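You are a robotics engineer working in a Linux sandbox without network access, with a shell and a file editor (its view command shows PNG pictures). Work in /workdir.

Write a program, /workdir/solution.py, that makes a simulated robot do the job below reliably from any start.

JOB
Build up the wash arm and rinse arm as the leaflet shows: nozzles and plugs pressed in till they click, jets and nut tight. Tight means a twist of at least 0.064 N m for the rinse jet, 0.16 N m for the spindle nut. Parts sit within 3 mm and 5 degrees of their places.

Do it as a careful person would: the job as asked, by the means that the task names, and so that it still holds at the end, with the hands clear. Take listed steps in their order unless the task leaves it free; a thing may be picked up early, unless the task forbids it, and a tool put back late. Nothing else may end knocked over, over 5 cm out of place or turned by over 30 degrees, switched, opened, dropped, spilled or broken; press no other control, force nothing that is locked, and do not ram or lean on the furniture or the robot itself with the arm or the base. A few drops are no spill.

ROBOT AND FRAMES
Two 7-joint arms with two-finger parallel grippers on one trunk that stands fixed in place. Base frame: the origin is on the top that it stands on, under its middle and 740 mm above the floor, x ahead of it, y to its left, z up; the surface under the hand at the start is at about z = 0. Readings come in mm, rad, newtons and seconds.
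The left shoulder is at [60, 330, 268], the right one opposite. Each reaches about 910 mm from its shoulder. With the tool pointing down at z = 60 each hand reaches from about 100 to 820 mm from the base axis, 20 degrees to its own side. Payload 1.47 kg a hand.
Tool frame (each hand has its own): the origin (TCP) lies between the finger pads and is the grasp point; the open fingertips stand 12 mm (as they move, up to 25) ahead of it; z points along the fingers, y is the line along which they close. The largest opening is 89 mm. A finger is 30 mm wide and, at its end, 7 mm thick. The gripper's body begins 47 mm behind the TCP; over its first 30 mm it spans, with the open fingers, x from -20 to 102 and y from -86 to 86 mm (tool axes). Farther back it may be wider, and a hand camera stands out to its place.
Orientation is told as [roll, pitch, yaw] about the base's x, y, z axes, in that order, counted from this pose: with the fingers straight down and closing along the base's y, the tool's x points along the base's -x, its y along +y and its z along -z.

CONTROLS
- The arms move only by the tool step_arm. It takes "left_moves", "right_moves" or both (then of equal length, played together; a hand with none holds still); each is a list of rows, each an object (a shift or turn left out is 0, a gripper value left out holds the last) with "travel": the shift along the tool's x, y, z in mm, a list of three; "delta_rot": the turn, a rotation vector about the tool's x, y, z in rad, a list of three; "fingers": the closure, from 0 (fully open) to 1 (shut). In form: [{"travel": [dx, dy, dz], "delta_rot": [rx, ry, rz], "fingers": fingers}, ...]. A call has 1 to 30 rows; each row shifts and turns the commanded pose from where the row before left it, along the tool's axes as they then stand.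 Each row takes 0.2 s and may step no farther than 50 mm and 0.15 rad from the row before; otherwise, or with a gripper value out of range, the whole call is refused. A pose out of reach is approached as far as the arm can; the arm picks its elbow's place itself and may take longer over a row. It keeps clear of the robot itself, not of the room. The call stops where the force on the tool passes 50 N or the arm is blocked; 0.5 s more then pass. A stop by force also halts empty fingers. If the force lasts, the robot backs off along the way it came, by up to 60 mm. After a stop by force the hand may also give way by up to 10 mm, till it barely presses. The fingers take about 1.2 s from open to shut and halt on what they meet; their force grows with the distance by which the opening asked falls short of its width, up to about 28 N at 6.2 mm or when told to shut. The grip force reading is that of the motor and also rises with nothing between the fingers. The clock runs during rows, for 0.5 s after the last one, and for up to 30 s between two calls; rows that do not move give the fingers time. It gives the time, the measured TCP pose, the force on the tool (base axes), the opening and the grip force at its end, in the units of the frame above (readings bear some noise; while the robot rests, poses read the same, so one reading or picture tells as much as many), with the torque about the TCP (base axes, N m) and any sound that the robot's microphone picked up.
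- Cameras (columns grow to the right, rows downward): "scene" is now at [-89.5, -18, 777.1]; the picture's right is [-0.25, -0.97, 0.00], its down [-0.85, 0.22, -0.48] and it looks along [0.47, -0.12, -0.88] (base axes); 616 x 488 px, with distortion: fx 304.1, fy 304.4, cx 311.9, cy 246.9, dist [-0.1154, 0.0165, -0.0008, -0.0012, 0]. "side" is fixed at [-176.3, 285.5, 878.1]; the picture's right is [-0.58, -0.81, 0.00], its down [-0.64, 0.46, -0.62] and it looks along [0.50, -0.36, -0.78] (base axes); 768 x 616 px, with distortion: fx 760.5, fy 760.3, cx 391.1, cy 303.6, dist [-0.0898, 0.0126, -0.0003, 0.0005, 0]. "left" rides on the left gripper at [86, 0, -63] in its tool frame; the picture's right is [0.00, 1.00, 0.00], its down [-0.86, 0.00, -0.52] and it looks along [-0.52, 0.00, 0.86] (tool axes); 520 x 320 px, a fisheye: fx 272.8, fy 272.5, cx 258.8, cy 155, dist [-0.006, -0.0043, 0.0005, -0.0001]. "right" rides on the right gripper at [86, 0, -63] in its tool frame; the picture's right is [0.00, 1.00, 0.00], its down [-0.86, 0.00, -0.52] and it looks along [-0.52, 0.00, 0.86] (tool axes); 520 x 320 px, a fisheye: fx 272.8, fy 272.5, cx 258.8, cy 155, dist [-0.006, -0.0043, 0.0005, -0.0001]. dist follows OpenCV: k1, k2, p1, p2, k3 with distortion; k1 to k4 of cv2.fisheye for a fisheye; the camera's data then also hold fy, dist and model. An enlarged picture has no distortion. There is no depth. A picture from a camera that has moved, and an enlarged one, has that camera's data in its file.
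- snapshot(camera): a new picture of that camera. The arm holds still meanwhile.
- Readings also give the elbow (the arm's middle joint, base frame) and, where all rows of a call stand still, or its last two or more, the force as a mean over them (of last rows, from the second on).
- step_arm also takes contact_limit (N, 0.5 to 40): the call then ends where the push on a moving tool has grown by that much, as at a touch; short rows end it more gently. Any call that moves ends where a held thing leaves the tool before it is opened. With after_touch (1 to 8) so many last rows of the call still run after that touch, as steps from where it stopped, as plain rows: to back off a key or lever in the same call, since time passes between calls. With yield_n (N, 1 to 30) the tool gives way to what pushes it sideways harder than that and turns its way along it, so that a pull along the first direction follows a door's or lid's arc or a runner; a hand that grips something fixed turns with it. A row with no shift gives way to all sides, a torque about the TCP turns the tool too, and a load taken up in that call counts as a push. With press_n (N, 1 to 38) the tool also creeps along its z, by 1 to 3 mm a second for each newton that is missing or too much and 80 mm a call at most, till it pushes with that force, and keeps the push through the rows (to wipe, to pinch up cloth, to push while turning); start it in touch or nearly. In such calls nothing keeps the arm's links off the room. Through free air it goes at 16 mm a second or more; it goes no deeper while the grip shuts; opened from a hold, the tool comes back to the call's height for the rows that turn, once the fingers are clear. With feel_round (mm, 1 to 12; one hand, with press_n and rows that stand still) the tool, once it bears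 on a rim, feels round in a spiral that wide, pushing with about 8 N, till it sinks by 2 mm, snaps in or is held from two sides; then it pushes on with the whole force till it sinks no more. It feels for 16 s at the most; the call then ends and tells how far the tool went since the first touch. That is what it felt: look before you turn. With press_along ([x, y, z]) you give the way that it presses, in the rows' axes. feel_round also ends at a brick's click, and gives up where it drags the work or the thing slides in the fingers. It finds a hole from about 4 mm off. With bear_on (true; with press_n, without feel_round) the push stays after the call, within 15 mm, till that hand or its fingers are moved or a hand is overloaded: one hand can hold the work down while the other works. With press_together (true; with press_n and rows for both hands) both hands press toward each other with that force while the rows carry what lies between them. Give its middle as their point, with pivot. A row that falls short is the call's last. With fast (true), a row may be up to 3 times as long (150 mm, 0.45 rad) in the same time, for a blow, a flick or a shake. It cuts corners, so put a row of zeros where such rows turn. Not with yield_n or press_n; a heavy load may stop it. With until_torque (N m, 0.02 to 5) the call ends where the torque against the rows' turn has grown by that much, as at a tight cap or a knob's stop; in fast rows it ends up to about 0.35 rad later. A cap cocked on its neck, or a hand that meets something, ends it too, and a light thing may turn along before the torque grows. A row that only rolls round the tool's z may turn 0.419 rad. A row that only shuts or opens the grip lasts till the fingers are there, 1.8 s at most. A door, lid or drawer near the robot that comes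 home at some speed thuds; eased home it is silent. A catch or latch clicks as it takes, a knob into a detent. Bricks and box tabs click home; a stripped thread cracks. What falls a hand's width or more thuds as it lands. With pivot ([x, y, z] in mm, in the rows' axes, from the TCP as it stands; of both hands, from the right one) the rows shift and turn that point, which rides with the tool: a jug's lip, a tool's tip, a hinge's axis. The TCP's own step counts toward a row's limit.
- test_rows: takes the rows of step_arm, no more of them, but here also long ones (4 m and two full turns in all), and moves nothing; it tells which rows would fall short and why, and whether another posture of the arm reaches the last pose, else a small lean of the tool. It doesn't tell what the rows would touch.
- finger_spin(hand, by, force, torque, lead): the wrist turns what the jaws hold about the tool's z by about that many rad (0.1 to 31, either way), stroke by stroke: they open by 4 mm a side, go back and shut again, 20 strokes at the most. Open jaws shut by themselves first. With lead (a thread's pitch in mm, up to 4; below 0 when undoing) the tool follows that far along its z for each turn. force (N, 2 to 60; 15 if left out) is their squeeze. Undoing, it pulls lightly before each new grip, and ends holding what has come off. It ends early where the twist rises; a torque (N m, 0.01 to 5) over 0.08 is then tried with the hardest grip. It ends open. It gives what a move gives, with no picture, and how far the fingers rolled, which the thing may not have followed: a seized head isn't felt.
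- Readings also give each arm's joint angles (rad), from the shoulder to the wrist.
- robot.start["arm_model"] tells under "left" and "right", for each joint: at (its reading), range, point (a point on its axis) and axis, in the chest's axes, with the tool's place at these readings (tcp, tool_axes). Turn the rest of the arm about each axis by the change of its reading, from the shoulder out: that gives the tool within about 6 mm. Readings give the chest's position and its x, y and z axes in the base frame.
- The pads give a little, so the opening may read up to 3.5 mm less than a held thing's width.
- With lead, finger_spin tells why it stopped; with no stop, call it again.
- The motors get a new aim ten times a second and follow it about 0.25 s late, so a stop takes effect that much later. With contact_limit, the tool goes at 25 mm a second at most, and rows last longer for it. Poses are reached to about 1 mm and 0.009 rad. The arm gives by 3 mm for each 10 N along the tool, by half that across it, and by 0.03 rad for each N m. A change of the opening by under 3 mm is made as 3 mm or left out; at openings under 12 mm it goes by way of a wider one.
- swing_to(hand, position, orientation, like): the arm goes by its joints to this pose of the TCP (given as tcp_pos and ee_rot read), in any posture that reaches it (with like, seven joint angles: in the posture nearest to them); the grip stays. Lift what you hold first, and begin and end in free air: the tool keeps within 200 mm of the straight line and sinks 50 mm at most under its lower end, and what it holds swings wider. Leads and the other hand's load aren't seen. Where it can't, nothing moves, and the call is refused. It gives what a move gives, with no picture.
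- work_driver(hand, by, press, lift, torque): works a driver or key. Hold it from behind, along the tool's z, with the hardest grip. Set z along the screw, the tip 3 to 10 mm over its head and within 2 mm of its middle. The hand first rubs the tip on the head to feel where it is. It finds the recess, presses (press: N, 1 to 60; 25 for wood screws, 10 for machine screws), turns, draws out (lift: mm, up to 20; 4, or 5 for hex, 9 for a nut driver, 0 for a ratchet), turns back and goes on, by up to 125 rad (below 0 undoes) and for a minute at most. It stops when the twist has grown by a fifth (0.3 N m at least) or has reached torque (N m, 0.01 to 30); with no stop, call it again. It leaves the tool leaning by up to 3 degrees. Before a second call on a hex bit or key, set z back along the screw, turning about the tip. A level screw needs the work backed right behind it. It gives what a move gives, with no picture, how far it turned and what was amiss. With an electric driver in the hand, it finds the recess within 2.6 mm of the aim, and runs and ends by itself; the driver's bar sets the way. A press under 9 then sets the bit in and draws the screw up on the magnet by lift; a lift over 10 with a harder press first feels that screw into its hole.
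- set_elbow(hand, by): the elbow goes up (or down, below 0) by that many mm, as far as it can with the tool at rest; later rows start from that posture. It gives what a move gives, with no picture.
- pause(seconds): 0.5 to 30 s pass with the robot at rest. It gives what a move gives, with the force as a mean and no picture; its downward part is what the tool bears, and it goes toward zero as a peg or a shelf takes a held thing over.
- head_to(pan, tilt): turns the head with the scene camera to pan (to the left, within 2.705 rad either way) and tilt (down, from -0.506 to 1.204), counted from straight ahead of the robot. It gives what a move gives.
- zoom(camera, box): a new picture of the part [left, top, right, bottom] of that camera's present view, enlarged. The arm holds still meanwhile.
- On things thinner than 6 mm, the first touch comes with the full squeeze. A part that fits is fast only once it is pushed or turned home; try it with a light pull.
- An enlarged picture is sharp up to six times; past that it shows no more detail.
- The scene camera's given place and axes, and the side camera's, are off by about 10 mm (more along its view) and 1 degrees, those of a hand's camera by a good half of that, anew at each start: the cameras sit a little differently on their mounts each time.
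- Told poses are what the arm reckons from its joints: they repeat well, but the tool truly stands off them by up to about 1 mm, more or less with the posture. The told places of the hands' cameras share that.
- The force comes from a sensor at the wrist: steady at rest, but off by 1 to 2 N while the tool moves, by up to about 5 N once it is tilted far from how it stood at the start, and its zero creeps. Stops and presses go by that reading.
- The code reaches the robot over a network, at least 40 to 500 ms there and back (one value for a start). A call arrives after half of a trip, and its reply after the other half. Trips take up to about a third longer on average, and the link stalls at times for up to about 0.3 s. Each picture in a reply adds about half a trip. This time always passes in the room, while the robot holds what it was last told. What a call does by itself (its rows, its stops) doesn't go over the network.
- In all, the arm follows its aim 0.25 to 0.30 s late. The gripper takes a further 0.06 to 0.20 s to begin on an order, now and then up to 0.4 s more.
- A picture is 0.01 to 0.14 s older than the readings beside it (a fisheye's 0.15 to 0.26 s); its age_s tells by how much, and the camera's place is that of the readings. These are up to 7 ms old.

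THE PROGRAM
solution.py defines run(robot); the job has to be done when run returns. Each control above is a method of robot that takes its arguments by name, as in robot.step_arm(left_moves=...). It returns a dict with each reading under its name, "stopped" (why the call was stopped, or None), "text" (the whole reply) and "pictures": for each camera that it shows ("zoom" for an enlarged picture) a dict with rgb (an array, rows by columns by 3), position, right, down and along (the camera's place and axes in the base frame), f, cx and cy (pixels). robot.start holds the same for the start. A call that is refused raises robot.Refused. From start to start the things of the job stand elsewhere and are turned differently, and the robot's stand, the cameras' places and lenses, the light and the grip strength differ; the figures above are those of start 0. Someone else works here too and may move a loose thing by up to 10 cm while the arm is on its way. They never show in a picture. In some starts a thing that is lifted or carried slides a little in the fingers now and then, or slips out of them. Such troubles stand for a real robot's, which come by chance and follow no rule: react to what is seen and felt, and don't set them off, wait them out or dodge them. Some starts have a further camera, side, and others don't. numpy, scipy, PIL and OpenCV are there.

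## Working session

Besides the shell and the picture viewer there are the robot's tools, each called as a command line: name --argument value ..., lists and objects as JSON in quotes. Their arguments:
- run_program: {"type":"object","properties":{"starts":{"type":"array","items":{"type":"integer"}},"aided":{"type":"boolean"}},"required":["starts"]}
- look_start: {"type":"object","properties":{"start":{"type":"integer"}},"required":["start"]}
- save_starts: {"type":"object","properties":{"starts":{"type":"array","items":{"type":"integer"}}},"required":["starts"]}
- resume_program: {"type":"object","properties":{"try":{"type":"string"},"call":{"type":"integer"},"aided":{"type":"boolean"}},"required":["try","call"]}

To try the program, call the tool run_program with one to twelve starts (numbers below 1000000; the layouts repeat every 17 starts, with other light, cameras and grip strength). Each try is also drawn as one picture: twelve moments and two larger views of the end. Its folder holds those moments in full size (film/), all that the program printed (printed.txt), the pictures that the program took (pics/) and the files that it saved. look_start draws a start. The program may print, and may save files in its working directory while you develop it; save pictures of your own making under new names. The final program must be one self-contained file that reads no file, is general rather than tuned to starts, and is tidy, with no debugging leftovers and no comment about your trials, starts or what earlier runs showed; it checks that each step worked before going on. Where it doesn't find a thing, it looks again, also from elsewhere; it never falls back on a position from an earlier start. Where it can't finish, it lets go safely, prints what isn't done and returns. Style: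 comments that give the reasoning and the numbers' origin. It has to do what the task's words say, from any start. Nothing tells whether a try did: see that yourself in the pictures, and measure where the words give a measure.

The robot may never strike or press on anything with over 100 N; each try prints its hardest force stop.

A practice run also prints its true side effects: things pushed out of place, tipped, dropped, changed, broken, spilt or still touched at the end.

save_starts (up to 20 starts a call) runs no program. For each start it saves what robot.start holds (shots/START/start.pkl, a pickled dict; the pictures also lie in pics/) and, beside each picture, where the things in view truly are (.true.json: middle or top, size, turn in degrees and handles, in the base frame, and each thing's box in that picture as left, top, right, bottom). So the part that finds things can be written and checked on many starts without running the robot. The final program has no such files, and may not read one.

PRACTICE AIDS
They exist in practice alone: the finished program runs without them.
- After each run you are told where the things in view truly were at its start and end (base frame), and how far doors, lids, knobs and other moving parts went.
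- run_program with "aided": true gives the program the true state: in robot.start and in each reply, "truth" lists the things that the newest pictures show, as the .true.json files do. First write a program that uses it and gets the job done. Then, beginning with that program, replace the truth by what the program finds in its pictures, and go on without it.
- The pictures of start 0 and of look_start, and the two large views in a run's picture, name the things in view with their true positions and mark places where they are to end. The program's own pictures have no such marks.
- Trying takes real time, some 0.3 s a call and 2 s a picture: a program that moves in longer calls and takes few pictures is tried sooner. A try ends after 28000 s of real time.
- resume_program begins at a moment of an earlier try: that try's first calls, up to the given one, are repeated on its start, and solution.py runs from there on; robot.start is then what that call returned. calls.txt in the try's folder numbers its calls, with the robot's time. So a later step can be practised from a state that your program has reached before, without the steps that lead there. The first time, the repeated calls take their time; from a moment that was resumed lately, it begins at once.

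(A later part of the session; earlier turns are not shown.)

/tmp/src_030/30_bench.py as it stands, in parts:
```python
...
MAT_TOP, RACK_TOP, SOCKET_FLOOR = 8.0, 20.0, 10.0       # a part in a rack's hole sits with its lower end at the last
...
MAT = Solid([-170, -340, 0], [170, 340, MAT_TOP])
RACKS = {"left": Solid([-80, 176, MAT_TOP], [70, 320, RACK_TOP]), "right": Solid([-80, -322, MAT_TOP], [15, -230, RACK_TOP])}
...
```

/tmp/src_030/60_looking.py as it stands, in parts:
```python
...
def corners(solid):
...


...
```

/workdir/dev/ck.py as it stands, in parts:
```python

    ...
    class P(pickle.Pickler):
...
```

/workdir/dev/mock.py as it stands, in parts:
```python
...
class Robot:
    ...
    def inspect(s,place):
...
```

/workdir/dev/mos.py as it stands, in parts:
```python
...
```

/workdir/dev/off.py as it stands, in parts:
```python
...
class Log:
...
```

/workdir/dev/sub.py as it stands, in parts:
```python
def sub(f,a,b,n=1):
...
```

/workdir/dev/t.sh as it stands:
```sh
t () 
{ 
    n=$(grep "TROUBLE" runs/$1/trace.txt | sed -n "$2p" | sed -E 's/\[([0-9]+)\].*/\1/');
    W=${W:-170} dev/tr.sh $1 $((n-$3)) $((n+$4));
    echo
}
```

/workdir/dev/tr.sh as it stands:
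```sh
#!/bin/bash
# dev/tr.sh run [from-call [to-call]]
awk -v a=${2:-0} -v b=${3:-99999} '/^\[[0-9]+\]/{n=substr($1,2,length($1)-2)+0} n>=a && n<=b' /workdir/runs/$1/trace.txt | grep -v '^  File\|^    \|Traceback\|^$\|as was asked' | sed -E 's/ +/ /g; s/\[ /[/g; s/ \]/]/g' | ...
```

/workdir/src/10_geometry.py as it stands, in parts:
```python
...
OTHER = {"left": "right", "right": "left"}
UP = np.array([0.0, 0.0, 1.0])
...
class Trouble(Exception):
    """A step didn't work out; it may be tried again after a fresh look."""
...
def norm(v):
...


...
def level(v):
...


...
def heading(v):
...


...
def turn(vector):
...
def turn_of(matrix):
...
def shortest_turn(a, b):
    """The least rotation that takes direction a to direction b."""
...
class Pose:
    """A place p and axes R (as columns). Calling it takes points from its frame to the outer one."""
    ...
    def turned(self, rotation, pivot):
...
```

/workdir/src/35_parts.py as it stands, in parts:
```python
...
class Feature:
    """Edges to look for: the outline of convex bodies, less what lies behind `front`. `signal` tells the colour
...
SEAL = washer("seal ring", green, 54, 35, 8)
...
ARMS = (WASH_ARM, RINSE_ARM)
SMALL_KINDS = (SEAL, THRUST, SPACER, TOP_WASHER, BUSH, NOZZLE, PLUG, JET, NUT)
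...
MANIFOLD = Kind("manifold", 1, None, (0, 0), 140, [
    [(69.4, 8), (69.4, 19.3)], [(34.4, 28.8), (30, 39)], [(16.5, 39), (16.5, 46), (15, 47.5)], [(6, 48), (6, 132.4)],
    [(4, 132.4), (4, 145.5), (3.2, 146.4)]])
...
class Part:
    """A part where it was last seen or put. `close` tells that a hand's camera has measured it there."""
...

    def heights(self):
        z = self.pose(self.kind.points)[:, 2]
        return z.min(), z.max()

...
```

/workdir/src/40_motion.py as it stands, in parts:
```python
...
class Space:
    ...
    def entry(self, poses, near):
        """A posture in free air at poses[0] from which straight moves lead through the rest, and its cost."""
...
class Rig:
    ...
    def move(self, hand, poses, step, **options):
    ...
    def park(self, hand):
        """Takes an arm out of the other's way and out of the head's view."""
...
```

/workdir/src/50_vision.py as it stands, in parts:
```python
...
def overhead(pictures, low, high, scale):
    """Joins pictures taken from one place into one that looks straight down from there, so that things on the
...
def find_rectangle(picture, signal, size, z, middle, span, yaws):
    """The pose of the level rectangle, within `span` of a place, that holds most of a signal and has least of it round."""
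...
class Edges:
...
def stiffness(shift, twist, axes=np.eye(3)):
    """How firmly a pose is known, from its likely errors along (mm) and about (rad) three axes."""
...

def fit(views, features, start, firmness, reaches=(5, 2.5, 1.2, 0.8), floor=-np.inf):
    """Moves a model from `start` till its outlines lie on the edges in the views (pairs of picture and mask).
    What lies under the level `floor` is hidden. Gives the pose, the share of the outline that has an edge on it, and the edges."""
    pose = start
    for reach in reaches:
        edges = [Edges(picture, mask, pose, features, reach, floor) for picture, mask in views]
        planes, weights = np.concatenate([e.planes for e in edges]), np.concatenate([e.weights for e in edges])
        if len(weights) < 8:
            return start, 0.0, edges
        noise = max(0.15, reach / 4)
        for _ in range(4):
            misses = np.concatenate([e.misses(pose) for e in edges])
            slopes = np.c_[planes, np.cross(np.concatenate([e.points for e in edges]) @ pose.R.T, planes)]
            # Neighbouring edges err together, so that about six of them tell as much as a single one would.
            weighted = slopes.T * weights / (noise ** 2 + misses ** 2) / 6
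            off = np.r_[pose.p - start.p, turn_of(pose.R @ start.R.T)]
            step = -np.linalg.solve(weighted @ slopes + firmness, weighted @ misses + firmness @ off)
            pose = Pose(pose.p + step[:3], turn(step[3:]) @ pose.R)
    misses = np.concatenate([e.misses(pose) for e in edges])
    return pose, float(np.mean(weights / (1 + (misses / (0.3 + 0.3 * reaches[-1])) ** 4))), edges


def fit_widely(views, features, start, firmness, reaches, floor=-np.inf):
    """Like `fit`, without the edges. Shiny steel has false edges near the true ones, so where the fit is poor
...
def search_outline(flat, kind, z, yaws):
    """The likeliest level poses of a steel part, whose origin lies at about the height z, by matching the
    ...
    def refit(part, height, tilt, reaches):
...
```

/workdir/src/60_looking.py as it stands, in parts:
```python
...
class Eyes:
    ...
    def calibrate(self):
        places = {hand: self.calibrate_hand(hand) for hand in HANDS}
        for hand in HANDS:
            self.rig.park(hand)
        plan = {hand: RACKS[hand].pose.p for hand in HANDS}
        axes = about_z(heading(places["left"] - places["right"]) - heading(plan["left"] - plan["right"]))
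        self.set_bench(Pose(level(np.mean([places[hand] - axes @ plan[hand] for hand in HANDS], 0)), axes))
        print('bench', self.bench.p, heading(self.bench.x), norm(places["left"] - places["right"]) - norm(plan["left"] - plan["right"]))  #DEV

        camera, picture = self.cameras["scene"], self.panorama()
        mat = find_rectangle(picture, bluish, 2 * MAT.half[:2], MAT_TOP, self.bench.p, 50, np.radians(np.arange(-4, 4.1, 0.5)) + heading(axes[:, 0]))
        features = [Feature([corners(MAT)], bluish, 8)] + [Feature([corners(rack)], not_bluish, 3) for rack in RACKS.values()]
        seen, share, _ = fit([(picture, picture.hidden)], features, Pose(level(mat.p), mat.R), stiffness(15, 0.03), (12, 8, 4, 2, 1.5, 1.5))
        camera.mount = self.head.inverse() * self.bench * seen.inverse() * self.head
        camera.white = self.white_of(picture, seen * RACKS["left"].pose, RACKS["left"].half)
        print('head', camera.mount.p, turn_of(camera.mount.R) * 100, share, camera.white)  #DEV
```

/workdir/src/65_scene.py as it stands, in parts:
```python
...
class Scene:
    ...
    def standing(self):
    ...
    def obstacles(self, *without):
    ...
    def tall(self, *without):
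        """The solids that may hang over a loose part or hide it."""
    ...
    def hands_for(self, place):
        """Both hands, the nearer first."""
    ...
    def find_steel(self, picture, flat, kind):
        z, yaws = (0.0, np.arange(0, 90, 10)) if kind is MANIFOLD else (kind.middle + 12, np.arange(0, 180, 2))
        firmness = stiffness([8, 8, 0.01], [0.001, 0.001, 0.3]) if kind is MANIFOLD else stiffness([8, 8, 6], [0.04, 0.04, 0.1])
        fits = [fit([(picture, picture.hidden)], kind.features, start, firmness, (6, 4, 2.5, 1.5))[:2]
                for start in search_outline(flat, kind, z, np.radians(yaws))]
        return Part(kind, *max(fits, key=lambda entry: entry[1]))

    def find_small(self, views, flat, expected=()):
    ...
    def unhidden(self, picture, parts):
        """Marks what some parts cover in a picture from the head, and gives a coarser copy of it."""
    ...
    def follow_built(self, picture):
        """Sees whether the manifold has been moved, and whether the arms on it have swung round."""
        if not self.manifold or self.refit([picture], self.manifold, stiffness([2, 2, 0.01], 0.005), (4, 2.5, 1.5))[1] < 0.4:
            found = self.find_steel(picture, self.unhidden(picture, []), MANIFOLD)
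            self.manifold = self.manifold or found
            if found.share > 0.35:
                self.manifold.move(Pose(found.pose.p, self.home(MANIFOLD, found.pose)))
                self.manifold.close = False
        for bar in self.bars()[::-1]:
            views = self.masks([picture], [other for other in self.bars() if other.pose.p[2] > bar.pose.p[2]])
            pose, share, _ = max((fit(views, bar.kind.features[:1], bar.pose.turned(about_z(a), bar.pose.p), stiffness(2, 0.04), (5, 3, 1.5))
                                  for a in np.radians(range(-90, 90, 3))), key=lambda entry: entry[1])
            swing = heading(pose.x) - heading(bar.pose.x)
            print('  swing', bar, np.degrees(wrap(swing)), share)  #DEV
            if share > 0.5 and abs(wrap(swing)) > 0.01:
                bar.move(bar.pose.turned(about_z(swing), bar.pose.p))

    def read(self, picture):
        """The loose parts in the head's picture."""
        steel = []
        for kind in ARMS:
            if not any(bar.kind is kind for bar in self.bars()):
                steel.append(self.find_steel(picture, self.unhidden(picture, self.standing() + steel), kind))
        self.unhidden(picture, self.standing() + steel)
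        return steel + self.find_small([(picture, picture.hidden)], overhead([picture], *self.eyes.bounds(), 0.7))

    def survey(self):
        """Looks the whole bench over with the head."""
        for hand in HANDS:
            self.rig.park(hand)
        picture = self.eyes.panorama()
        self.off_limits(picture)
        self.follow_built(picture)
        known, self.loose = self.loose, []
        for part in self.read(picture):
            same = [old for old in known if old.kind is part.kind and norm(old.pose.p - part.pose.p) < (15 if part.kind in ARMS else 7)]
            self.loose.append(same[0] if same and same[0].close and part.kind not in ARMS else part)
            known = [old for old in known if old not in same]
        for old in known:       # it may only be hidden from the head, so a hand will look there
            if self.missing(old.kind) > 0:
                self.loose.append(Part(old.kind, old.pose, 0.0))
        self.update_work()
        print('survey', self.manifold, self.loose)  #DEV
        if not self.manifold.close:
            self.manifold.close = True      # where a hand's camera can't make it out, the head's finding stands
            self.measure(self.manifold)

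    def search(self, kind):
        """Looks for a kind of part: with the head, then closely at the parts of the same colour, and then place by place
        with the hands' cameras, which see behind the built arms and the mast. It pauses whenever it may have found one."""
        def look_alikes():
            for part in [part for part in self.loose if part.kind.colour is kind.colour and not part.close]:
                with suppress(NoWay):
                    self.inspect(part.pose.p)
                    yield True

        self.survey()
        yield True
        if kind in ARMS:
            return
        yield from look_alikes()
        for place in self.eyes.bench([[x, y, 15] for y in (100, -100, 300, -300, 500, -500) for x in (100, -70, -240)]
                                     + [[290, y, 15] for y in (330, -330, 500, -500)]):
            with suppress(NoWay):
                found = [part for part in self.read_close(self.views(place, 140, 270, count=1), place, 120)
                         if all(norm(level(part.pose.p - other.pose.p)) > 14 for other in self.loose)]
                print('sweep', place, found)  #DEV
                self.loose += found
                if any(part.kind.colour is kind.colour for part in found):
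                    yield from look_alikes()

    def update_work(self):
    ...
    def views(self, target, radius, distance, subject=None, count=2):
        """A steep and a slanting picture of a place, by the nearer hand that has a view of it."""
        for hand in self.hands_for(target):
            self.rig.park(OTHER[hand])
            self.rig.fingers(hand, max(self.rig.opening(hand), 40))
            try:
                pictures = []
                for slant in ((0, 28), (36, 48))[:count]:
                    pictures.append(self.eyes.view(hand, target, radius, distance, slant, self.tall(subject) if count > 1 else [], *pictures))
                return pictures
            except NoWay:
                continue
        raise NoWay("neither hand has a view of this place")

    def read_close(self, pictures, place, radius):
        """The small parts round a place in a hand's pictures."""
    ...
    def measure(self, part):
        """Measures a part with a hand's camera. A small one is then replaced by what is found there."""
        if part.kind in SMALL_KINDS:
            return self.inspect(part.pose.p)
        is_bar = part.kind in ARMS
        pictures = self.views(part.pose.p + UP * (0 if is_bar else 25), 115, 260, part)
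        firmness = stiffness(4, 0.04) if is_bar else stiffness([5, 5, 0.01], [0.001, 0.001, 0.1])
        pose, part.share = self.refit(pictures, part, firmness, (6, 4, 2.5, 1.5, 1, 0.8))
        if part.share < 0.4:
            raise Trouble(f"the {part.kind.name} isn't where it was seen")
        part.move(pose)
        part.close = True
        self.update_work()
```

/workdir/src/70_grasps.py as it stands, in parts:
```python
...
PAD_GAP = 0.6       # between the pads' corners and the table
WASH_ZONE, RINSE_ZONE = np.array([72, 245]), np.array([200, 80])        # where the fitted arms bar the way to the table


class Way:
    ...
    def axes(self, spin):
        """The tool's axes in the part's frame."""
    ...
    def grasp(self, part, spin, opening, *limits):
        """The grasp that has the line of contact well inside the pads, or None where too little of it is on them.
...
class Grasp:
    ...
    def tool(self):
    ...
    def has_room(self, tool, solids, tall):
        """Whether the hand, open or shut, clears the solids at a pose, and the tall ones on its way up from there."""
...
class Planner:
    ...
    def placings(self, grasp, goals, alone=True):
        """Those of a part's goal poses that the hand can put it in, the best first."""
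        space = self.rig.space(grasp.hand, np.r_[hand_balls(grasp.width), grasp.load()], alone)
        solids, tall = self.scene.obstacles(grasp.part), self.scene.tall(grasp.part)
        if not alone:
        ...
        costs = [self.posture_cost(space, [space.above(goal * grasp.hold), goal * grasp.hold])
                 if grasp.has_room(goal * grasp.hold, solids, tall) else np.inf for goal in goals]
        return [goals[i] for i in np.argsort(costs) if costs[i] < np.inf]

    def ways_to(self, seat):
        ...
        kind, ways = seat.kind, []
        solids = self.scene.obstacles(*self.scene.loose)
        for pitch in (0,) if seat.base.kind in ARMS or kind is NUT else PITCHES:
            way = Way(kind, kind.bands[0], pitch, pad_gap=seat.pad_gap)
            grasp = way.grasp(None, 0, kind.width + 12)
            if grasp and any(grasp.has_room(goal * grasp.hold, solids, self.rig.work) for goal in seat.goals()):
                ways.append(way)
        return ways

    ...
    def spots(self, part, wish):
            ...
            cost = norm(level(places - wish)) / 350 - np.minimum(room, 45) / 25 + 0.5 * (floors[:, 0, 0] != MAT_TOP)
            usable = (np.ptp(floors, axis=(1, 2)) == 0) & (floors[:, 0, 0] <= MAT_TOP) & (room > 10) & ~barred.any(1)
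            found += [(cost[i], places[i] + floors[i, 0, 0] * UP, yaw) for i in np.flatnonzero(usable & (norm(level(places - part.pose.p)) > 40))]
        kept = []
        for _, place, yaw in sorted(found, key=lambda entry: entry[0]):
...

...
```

View /tmp/v.png

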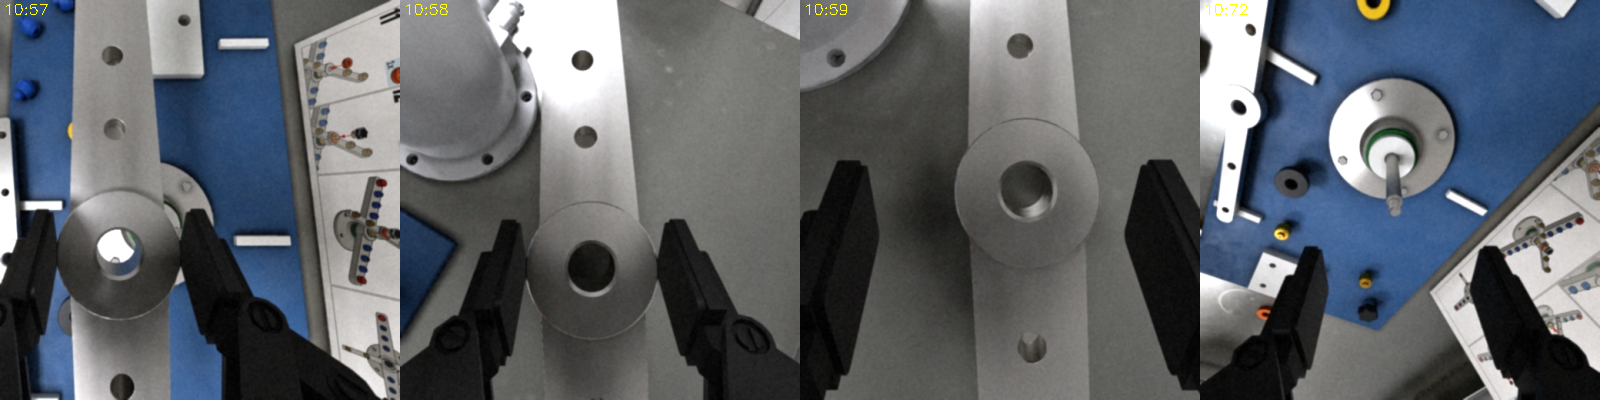

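```bash
cd /workdir; cp -r src /tmp/src_031; cat dev/sub.py; cat > /tmp/e.py <<'E'
exec(open('/workdir/dev/sub.py').read())
# head calibration: several heights
sub('60','''        mat = find_rectangle(picture, bluish, 2 * MAT.half[:2], MAT_TOP, self.bench.p, 50, np.radians(np.arange(-4, 4.1, 0.5)) + heading(axes[:, 0]))
        features = [Feature([corners(MAT)], bluish, 8)] + [Feature([corners(rack)], not_bluish, 3) for rack in RACKS.values()]
        seen, share, _ = fit([(picture, picture.hidden)], features, Pose(level(mat.p), mat.R), stiffness(15, 0.03), (12, 8, 4, 2, 1.5, 1.5))
''','''        features = [Feature([corners(MAT)], bluish, 8)] + [Feature([corners(rack)], not_bluish, 3) for rack in RACKS.values()]
        yaws, fits = np.radians(range(-4, 5)) + heading(axes[:, 0]), []
        for height in range(-45, 46, 15):       # the camera is most off along its view, which changes the mat's size
            mat = find_rectangle(picture, bluish, 2 * MAT.half[:2], MAT_TOP + height, self.bench.p, 60, yaws)
            fits.append(fit([(picture, picture.hidden)], features, mat + -MAT_TOP * UP, stiffness(15, 0.03), (12, 8, 4, 2, 1.5, 1.5)))
        seen, share, _ = max(fits, key=lambda entry: entry[1])
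''')
sub('35','''    def heights(self):''','''    def blend(self, pose):
        """Goes halfway to a new finding, where that is no surer than the earlier ones."""
        self.move(Pose((self.pose.p + pose.p) / 2, turn(turn_of(pose.R @ self.pose.R.T) / 2) @ self.pose.R))

    def heights(self):''')
# scene
sub('65','''        if not self.manifold or self.refit([picture], self.manifold, stiffness([2, 2, 0.01], 0.005), (4, 2.5, 1.5))[1] < 0.4:
            found''','''        pose, share = self.refit([picture], self.manifold, upright(2, 0.01), (4, 2.5, 1.5)) if self.manifold else (None, 0)
        if share > 0.5:
            self.manifold.blend(pose)
        else:
            found''')
sub('50','''def fit(views''','''def upright(shift, twist):
    """The firmness of a thing that stands at a known height, and can only slide and turn."""
    return stiffness([shift, shift, 0.01], [0.001, 0.001, twist])


def fit(views''')
sub('65','''        firmness = stiffness([8, 8, 0.01], [0.001, 0.001, 0.3]) if kind is MANIFOLD else stiffness([8, 8, 6], [0.04, 0.04, 0.1])
        fits = [fit([(picture, picture.hidden)], kind.features, start, firmness, (6, 4, 2.5, 1.5))[:2]
                for start in search_outline(flat, kind, z, np.radians(yaws))]
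        return Part(kind, *max(fits, key=lambda entry: entry[1]))
''','''        views, reaches = [(picture, picture.hidden)], (6, 4, 2.5, 1.5)
        firmness = upright(8, 0.3) if kind is MANIFOLD else stiffness([8, 8, 6], [0.04, 0.04, 0.1])
        pose, share, _ = max((fit(views, kind.features, start, firmness, reaches) for start in search_outline(flat, kind, z, np.radians(yaws))),
                             key=lambda entry: entry[1])
        if share < 0.6 and kind in ARMS:        # it may lean on something
            pose, share = fit_widely(views, kind.features, pose, stiffness([8, 8, 15], [0.1, 0.1, 0.05]), reaches)
        return Part(kind, pose, share)
''')
sub('65','''                steel.append(self.find_steel(picture, self.unhidden(picture, self.standing() + steel), kind))
''','''                found = self.find_steel(picture, self.unhidden(picture, self.standing() + steel), kind)
                steel += [found] * (found.share > 0.5)
''')
sub('65','''            self.manifold.close = True      # where a hand's camera can't make it out, the head's finding stands
            self.measure(self.manifold)
''','''            self.manifold.close = True
            pictures = self.views(self.manifold.pose.p + 25 * UP, 115, 260, self.manifold)
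            pose, share = self.refit(pictures, self.manifold, upright(3, 0.03), (4, 2.5, 1.5, 1, 0.8))
            if share > 0.5:
                self.manifold.blend(pose)
        self.update_work()
''')
sub('65','''        self.update_work()
        print('survey''','''        self.update_work()
        print('survey''')
sub('65','''        if kind in ARMS:
            return
        yield from look_alikes()
''','''        yield from look_alikes()
''')
sub('65','''            for part in [part for part in self.loose if part.kind.colour is kind.colour and not part.close]:
                with suppress(NoWay):
                    self.inspect(part.pose.p)
''','''            for part in [part for part in self.loose if part.kind.colour is kind.colour and not part.close]:
                with suppress(NoWay):
                    self.measure(part)
''')
sub('65','''                found = [part for part in self.read_close(self.views(place, 140, 270, count=1), place, 120)
                         if all(norm(level(part.pose.p - other.pose.p)) > 14 for other in self.loose)]
''','''                pictures = self.views(place, 140, 270, count=1)
                found = ([self.find_steel(pictures[0], overhead(pictures, place - 160, place + 160, 0.55), kind)] if kind in ARMS
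                         else self.read_close(pictures, place, 120))
                found = [part for part in found if part.share > 0.5 and all(norm(level(part.pose.p - p.pose.p)) > 14 for p in self.loose)]
''')
sub('65','''self.tall(subject) if count > 1 else [], *pictures))''','''solids, *pictures))''')
sub('65','''        for hand in self.hands_for(target):
            self.rig.park(OTHER[hand])''','''        solids = self.tall(*[subject, *subject.carried] if subject else []) if count > 1 else []
        for hand in self.hands_for(target):
            self.rig.park(OTHER[hand])''')
sub('65','''        """Measures a part with a hand's camera. A small one is then replaced by what is found there."""
        if part.kind in SMALL_KINDS:
            return self.inspect(part.pose.p)
        is_bar = part.kind in ARMS
        pictures = self.views(part.pose.p + UP * (0 if is_bar else 25), 115, 260, part)
        firmness = stiffness(4, 0.04) if is_bar else stiffness([5, 5, 0.01], [0.001, 0.001, 0.1])
        pose, part.share = self.refit(pictures, part, firmness, (6, 4, 2.5, 1.5, 1, 0.8))
        if part.share < 0.4:
            raise Trouble(f"the {part.kind.name} isn't where it was seen")
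        part.move(pose)
        part.close = True
        self.update_work()
''','''        """Measures a loose part with a hand's camera, and forgets it if it isn't there."""
        if part.kind in SMALL_KINDS:
            return self.inspect(part.pose.p)
        pose, share = self.refit(self.views(part.pose.p, 115, 260, part), part, stiffness(4, 0.04), (6, 4, 2.5, 1.5, 1, 0.8))
        self.loose.remove(part)
        if share > 0.4:     # an arm that lies a little on its side is taken as level, since the pads right it as they shut
            self.loose.append(Part(part.kind, Pose(pose.p, shortest_turn(pose.y, np.cross(UP, pose.x)) @ pose.R), share, close=True))
''')
# planner
sub('70','''        solids = self.scene.obstacles(*self.scene.loose)
''','''        solids, tall = self.scene.obstacles(seat.part, *self.scene.loose), self.scene.tall(seat.part, *self.scene.loose)
''')
sub('70','''grasp.has_room(goal * grasp.hold, solids, self.rig.work)''','''grasp.has_room(goal * grasp.hold, solids, tall)''')
sub('70','''(room > 10) & ~barred.any(1)
''','''(room > 10) & ~barred.any(1)
            usable &= (balls[..., 0] > NEAREST_SPOT).all(1)
''')
sub('70','''# where the fitted arms bar the way to the table
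''','''# where the fitted arms bar the way to the table
NEAREST_SPOT = 170      # nearer to the robot, its own arms hide the table from the head
''')
E
python3 /tmp/e.py; grep -h "Dropped\|left the tool" runs/0*/trace.txt | cut -c1-150 | sort | uniq | head -30; cat dev/mock.py
```

```text
def sub(f,a,b,n=1):
    f='/workdir/src/'+f if not f.startswith('/') else f
    import glob; f=glob.glob(f+'*')[0] if not f.endswith('.py') else f
    s=open(f).read(); assert s.count(a)>=1,(f,a[:60]); assert n==0 or s.count(a)==1,('many',f,a[:60]); open(f,'w').write(s.replace(a,b))
<run_path>.Trouble: stopped (left hand): the held thing left the tool; the commanded pose is now the measured one
[125]   in recovery: Dropped('stopped in row 6 (left hand): the held thing left the tool; the commanded pose is now the measured one')
[1277]   in recovery: Dropped('stopped in row 2 (right hand): the held thing left the tool; the commanded pose is now the measured one')
[1465] TROUBLE spacer sleeve Dropped('stopped in row 7 (right hand): the held thing left the tool; the commanded pose is now the measured one') None
[225] TROUBLE wash arm Dropped('stopped in row 2 (left hand): the held thing left the tool; the commanded pose is now the measured one') None
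[245] TROUBLE wash arm Dropped('stopped in row 3 (left hand): the held thing left the tool; the commanded pose is now the measured one') None
[570] TROUBLE rinse arm Dropped('stopped in row 5 (left hand): the held thing left the tool; the commanded pose is now the measured one') None
[628] TROUBLE wash nozzle at +140 mm Dropped('stopped in row 5 (left hand): the held thing left the tool; the commanded pose is now the measured one')
[97]   in recovery: Dropped('stopped in row 7 (left hand): the held thing left the tool; the commanded pose is now the measured one')
# kinematic mock: python3 dev/mock.py layout...   (tests planning and job logic only)
import glob,sys,time,json,re,traceback
src=''.join(open(f).read() for f in sorted(glob.glob('/workdir/src/*.py')))
src='\n'.join(l for l in src.split('\n') if not ('#DEV' in l and ('.index' in l or 'ckpt' in l)))
V='-v' in sys.argv
exec(re.sub(r'\bprint\((.*#DEV)',r'say(\1',src))
np.set_printoptions(precision=1,suppress=True,linewidth=170)
def say(*a):
    if V or a[0] in ('blocker of',): print('   ',*a)
class Refused(Exception): pass
class Robot:
    Refused=Refused
    def __init__(s):
        s.q={h:PARKING[2].copy() for h in HANDS}; s.w={h:88.7 for h in HANDS}; s.t=0; s.start=s.reply(); s.job=None; s.calls=0
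    def reply(s,stopped=None,text='',**k):
        r=dict(text=text,stopped=stopped,**k)
        for h in HANDS:
            T=tool_pose(h,s.q[h]); r[h+'_tcp_pos']=T.p; r[h+'_ee_rot']=Rotation.from_matrix(T.R@TOOL_DOWN).as_euler('xyz'); r[h+'_joint angles']=s.q[h]; r[h+'_gripper_width']=s.w[h]; r[h+'_contact_force']=[0,0,0]; r[h+'_gripper_force']=0
        return r
    def swing_to(s,hand,like,**k): s.t+=1.5+np.abs(s.q[hand]-like).max(); s.calls+=1; s.q[hand]=np.array(like); return s.reply()
    def finger_spin(s,**k): s.t+=80; return s.reply('rose to the torque',**{'fingers rolled':18})
    def step_arm(s,**k):
        s.calls+=1
        for h in HANDS:
            rows=k.get(h+'_moves',[]); s.t+=0.2*len(rows)+0.45
            for row in rows:
                T=tool_pose(h,s.q[h]); assert norm(np.array(row.get('travel',[0,0,0.])))<=50 and (norm(np.array(row.get('delta_rot',[0,0,0.])))<=0.15 or 'travel' not in row)
                if 'fingers' in row:
                    g=s.job.hands.grip[h]; s.w[h]=max(88.7*(1-row['fingers']),g.width if g else 0); continue
                if row==STILL: continue
                p=follow(h,s.q[h],T*Pose(row.get('travel',[0,0,0]),turn(row.get('delta_rot',[0,0,0]))))
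                if p is None: raise RuntimeError('row fails '+h+str(s.q[h]))
                s.q[h]=p[-1]
        return s.reply(text='heard: snap' if 'left_moves' in k and 'right_moves' in k else '')
K={k.name:k for k in SMALL_KINDS+ARMS}
def layout(n,rng):
    T=json.load(open(f'/workdir/shots/{n}/pics/000_scene.true.json'))['things']; parts=[]
    m=[t for t in T if 'manifold' in t['name']][0]; bench=Pose([320,-50,0] if n==4 else m['centre'][:2]+[0])
    for t in T:
        if t['name'] in K:
            k=K[t['name']]; R=about_z(np.radians(t['yaw']))@turn(np.radians(t['tilt'])*np.eye(3)[0 if k in ARMS else 1]); h=k.points[:,2]
            p=Pose(np.array(t['centre'])-R@[0,0,(h.min()+h.max())/2],R)
            if t['tilt'] in (0,90,180) and k not in ARMS: p=rest_on(k,R,p.p,min((0,8,10),key=lambda f:abs(f-p(k.points)[:,2].min())))
            parts.append(Part(k,p))
    return bench,Part(MANIFOLD,Pose(m['centre'][:2]+[0],about_z(np.radians(-5 if n==4 else 0))),close=True),parts
def trial(n):
    rng=np.random.default_rng(n); robot=Robot(); bench,man,parts=layout(n%17,rng)
    def init(s,rig): s.rig=rig; s.head=None
    Eyes.__init__=init; Eyes.find_bench=lambda s:s.set_bench(bench); Eyes.calibrate=lambda s:None
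    Eyes.shoot=lambda s,name,t,r:Picture(np.zeros((4,4,3),np.float32),s.rig.pose(name)*Pose(CAMERA_AT,CAMERA_AXES),100,[2,2])
    def survey(s):
        if s.manifold: return
        s.manifold=man; s.loose=parts; s.update_work()
        for k in (NUT,JET,JET,JET,JET):
            while 1:
                p=bench([rng.uniform(-190,90),rng.uniform(-410,-150),0]); f=s.floor(p); lying=k is JET and rng.random()<0.3
                a=Part(k,rest_on(k,about_z(rng.uniform(0,7))@about_y(np.pi/2*lying),p,f))
                if f<=8 and apart(np.concatenate([x.skin(4) for x in a.solids()]),[x for o in parts for x in o.solids()]+s.fixtures[:-2]+man.solids(),4) and apart(a.pose(k.points),s.fixtures[-2:],-0.1): parts.append(a); break
    def inspect(s,place):
        s.views(place,55,185)
        for p in s.loose: p.close|=norm(level(p.pose.p-place))<45 and p.kind not in ARMS
    Scene.survey=survey; Scene.inspect=inspect; Scene.refit=lambda s,pics,part,*a,**k:(part.pose,1.0)
    Hands.centre=lambda s,g,t:None; Hands.is_fast=lambda s,h:True
    def ease(s,hand,most,done=lambda:False):
        if not done(): s.bear(hand,4)
        return done()
    Hands.ease=ease
    globals()['fit']=lambda v,f,start,*a:(start,1.0,None)
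    moves=[]; rel=Hands.relocate
    def relocate(s,g,goal): moves.append(f"{g.hand[0]}:{g.part.kind.name.split()[-1]}{g.part.tilt():.0f}>{abs(g.way.tilt):.0f}p{g.way.pitch}{'E' if g.way.by_ends else 'S'*(g.width!=g.part.kind.width)}"); rel(s,g,goal)
    Hands.relocate=relocate
    job=Job(robot); robot.job=job; job.set_up(); t0=time.time(); res='ok'
    try:
        for seat in job.seats:
            t1=time.time(); say('==',seat); job.mount(seat)
            if time.time()-t1>25: moves.append(f'[{seat} {time.time()-t1:.0f}s]')
    except Exception as e:
        res=f'FAIL at {seat}: {e!r}'
        if not isinstance(e,Trouble) or V: traceback.print_exc()
    Hands.relocate=rel; globals().update(job=job,seat=seat)
    print(n,res,f'cpu {time.time()-t0:.0f} sim {robot.t:.0f} calls {robot.calls}',' '.join(moves),flush=True)
for a in sys.argv[1:]:
    if a.isdigit(): trial(int(a))
def why(job,part,ways):
    P=job.planner; G=list(P.grasps(part,ways)); print('geometric',len(G),[(g.way.pitch,round(g.way.tilt),round(np.degrees(angle_between(g.tool().z,-UP)))) for g in G][:14])
    for h in HANDS:
        for g in G[:6]:
            sp=job.rig.space(h,hand_balls(g.opening),alone=True); q=postures(h,g.tool()); n0=len(q)
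            q=q[(np.abs(q[:, 0]) < 2.6) & (np.abs(q[:, 2]) < 2.4) & (q[:, 3] > 0.55)]
            c=sp.clearance(q,True) if len(q) else [-99]; hov=sp.above(g.approach())
            print(h,n0,len(q),'best clear %.0f'%np.max(c),q[np.argmax(c)] if len(q) else '', 'hover',hov.p-g.tool().p,'entry',sp.entry([hov,g.approach(),g.tool()],job.rig.joints(h))[1])
```

```bash
cd /workdir; . dev/t.sh; t 031_start3 1 3 0; t 031_start8 1 3 0; t 031_start7 1 3 0;  W=170 dev/tr.sh 031_start8 598 720 | grep -v "touched\|grip" | head -30; grep -h "in hand" runs/031_start*/trace.txt | sed -E 's/ +/ /g' | awk '{print}' | cut -c1-90 | awk -F']' '{split($4,a," "); if (a[1]<0.75) print}' | head -50
```

```text
[141] in hand [-0.62 0.27 -0.24] [-0. -0.26 -0.] 0.91 w 44.5 pic 35
[141] TROUBLE thrust washer Trouble('the thrust washer has slid in the fingers') None

[491] in hand [-1.67 -0.01 -0.54] [-0.01 2.25 -0.] 0.99 w 28.1 pic 78
[491] TROUBLE spacer sleeve Trouble('the spacer sleeve has slid in the fingers') None

[292] in hand [-1.72 0.17 1.17] [-0.05 -2.28 0.09] 0.56 w 58.1 pic 57
[292] slid? [-4.1 -0.08 4.05] [-0.15 0.02 0.19] 0.83
[292] TROUBLE wash arm Trouble('the wash arm has slid in the fingers') None

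[598] refit rinse[368.4 0.2 116.] t0 a-2 s0.75 by [0.6 -0.22 -1.69] [0.42 -0.47 -0.14] 0.77 pic 102
[598] ===== rinse jet at +70 mm t 916 real 1397 cpu 47 None
[605] inspect [430.95 -253.28 19.] [jet[425.6 -252.1 19.1] t166 a178 s0.75]
[605] take right jet[425.6 -252.1 19.1] t166 a178 s0.75 lean 0.0 (-56, -110, 21) spot [-8. 0. 16.] 33 1.1
[609] refit jet[425.6 -252.1 19.1] t166 a178 s0.75 by [3.65 -1.12 0.] [-0.03 -0.03 -0.08] 0.69 pic 105
[616] put down at [425.95 -375.13 11.47]
[617] swing off right [0.55 -0.08 -0.33 2.57 -0.03 0.65 -2.03] -> [0.17 0.02 -0.08 2.34 -0.03 0.9 -2.26] got [0.48 0.03 -0.39 2.34 -0.02 0.91 -2.26]
[621] in hand [-0.27 0.01 -0.13] [-0.01 -0.49 0.] 0.35 w 20.9 pic 106
[621] slid? [-0.46 -0.06 -1.97] [-0. -21.79 -0.] 0.53
[622] lower 60.2 -> 8 False [-0.07 -0.17 8.05] [-0.06 -0.05 0.07]
[623] lower 8.1 -> -6 True [-0.37 -0.07 -0.75] [0.44 0.55 1.07]
[638] inspect [253.06 -228.96 19.] [jet[252.3 -226.2 19.] t180 a-180 s0.52]
[638] take right jet[252.3 -226.2 19.] t180 a-180 s0.52 lean 10.0 (-60, -110, 21) spot [-6.5 0. 18.5] 33 2.16
[643] refit jet[252.3 -226.2 19.] t180 a-180 s0.52 by [-0.32 0.38 0.] [0.03 0.02 0.07] 0.88 pic 109
[650] put down at [440.55 -240.09 19.46]
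[653] REFUSED swing_to it found no way there; nothing moved
[661] in hand [-0.44 -0.04 -0.48] [-0. 0.11 0.] 0.46 w 20.5 pic 110
[661] slid? [-6.02 -0.25 1.57] [-0.01 -14.71 0.] 0.68
[664] lower 46.9 -> 8 False [4.04 0.95 12.17] [0.27 -0.35 0.04]
[669] lower 12.7 -> -6 True [0.74 -0.65 2.17] [0.27 -0.35 0.14]
[679] inspect [440.55 -240.09 19.46] [jet[444.6 -238.9 18.5] t90 a62 s0.80]
[679] take right jet[444.6 -238.9 18.5] t90 a62 s0.80 lean 30.0 (-60, 0, 21) spot [-1. -0. 23.] 33 2.48
[685] refit jet[444.6 -238.9 18.5] t90 a62 s0.80 by [-0.72 -0.35 -0.] [0. 0. 1.52] 0.9 pic 113
[691] put down at [440.19 -120.09 22.]
[694] in hand [-0.47 -0.12 -0.59] [-0. 1.15 -0.] 0.76 w 20.5 pic 114
[695] lower 49.7 -> 8 False [-0. 0.3 8.13] [0.04 0.08 -0.36]
[696] lower 8.1 -> -6 True [-0.1 0.2 -0.77] [0.04 -0.02 0.94]
[701] refit jet[440.2 -120.1 22.] t0 a120 s0.80 by [-2.25 -2.1 -0.] [-0.01 0.04 1.51] 0.77 pic 115
[701] take right jet[437.9 -122.2 22.] t0 a122 s0.80 lean 0.0 (0, 0, 21) spot [0. 0. 22.5] 33 1.51
[704] refit jet[437.9 -122.2 22.] t0 a122 s0.80 by [3.46 1.84 -0.] [0.02 0.03 0.53] 0.74 pic 116
[104] in hand [-1.75 0.01 1.69] [0. 1.11 0. ] 0.51 w 49.6 pic 30
[643] in hand [0.47 0.12 0.78] [ 0.02 -1.86 -0. ] 0.33 w 41.9 pic 117
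[102] in hand [-1.59 0.06 1.97] [0.01 0.66 0.01] 0.59 w 49.1 pic 30
[299] in hand [0.37 0.08 0.24] [0.01 1.37 0.01] 0.29 w 58.0 pic 57
[315] in hand [0.1 0. 0.24] [ 0. 0.46 -0.01] 0.21 w 58.0 pic 58
[100] in hand [-1.74 -0. 1.13] [-0. 1.98 -0.01] 0.51 w 49.7 pic 30
[680] in hand [-0.61 -0.17 -0.66] [-0. 0.65 0. ] 0.51 w 20.3 pic 119
[107] in hand [-1.31 0.07 1.62] [ 0.01 -0.01 0.01] 0.58 w 49.3 pic 30
[292] in hand [-1.72 0.17 1.17] [-0.05 -2.28 0.09] 0.56 w 58.1 pic 57
[363] in hand [-1.76 0.32 0.76] [-0.15 -2.77 0.2 ] 0.6 w 58.1 pic 79
[629] in hand [-0.87 -0.19 -1.24] [-0. 0.22 -0.01] 0.72 w 24.1 pic 116
[838] in hand [-0.36 0.63 0.26] [0.07 0.23 0.07] 0.68 w 42.3 pic 175
[998] in hand [1.3 0.08 1.36] [ 0.02 0.58 -0. ] 0.36 w 30.4 pic 188
[95] in hand [-1.7 0.02 1.17] [-0. -0.47 -0. ] 0.61 w 49.7 pic 30
[173] in hand [-0.78 -0.46 -0.57] [-0. 1.52 0. ] 0.73 w 28.1 pic 40
[621] in hand [-0.27 0.01 -0.13] [-0.01 -0.49 0. ] 0.35 w 20.9 pic 106
[661] in hand [-0.44 -0.04 -0.48] [-0. 0.11 0. ] 0.46 w 20.5 pic 110
[724] in hand [-0.75 -0.27 -0.95] [-0.01 0.62 0. ] 0.6 w 20.9 pic 118
```

```bash
cd /workdir; cat > /tmp/a.py <<'E'
exec(open('/workdir/dev/off.py').read())
K={k.name:k for k in SMALL_KINDS+ARMS}
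for run in sys.argv[1:]:
    L=Log(run)
    for i,e in enumerate(L.L):
        if 'held' not in e: continue
        kind=K[e['held'][0]]; start=Pose(*e['held'][1:]); tool=Pose(*e['tool'][e['name']][:2]); picture=L[i]; views=[(picture,picture.hidden)]
        pose, share, _ = fit(views, kind.features, start, stiffness([0.7, 0.2, 0.7], [0.003, 0.03, 0.003], tool.R), (3, 2, 1.2, 0.8))
        if share < (0.5 if kind is SEAL else 0.75):
            t=time.time()
            starts = [start.turned(turn(tool.y * angle), start.p) + -drop * UP for angle in (0, -0.2, 0.2) for drop in np.arange(0, 2*kind.band+4, 3)]
            fits = [fit(views, kind.features, s, stiffness([3, 0.2, 3], [0.003, 0.15, 0.003], tool.R), (4, 3, 2, 1.2, 0.8)) for s in starts]
            slid = max(fits, key=lambda entry: entry[1])
            tr=[x for x in (e['truth'] or []) if x['name']==kind.name and norm(np.array(x['centre'])-start.p)<40]
            h=kind.points[:,2]; c=lambda P:P([0,0,(h.min()+h.max())/2])
            print(run,i,kind.name,'nom %.2f'%share,'slid %.2f'%slid[1],(slid[0].p-start.p).round(1),(np.degrees(turn_of(slid[0].R@start.R.T))@tool.y).round(1),'| truth',[(np.array(x['centre'])-c(start)).round(1) for x in tr],[x['tilt'] for x in tr],'%.1fs'%(time.time()-t))
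E
python3 /tmp/a.py 031_start1 031_start3 031_start7 031_start8 031_start10
```

```text
031_start1 117 rinse arm nom 0.33 slid 0.44 [2.3 0.1 2.3] 20.4 | truth [array([-0. , -0.6, -2.6])] [2] 0.3s
031_start3 119 rinse jet nom 0.51 slid 0.55 [-0.5  0.7  0.8] -0.5 | truth [] [] 0.2s
031_start7 57 wash arm nom 0.56 slid 0.83 [-0.1 -0.5 -5.6] -0.0 | truth [array([-0.3, -0.8, -4.3])] [0] 0.5s
031_start7 79 wash arm nom 0.60 slid 0.83 [ 0.1  0.1 -7.8] 0.2 | truth [array([-0.2,  0.2, -6.6])] [0] 0.5s
031_start7 116 end plug nom 0.72 slid 0.71 [-0.1  0.1 -2. ] 8.9 | truth [array([-0.3, -1.5,  0.1])] [0] 0.2s
031_start7 175 rinse arm nom 0.68 slid 0.72 [-0.6 -0.7 -0.5] 0.1 | truth [array([-0.3, -0.8, -0.4])] [2] 0.3s
031_start7 188 top washer nom 0.36 slid 0.48 [-0.4 -0.1  1.2] -14.0 | truth [array([-0.1, -1.1,  3.8])] [0] 0.1s
031_start8 40 spacer sleeve nom 0.73 slid 0.75 [ 0.5  1.6 -0.1] 1.4 | truth [array([ 0.1, -0.1,  0.4])] [1] 0.2s
031_start8 106 rinse jet nom 0.35 slid 0.53 [ 1.6 -1.   0.8] -21.8 | truth [] [] 0.2s
031_start8 110 rinse jet nom 0.45 slid 0.66 [ 1.1  1.3 -5.6] -14.6 | truth [] [] 0.2s
031_start8 118 rinse jet nom 0.60 slid 0.65 [-0.6  0.   2.8] 0.1 | truth [] [] 0.2s
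031_start10 57 wash arm nom 0.29 slid 0.75 [ -0.2   1.6 -17.7] 1.9 | truth [array([  0. ,   2. , -16.4])] [2] 0.6s
031_start10 58 wash arm nom 0.21 slid 0.56 [  0.1  -0.1 -21. ] -7.2 | truth [array([ -1.4,  -0.9, -19.1])] [1] 0.6s
```

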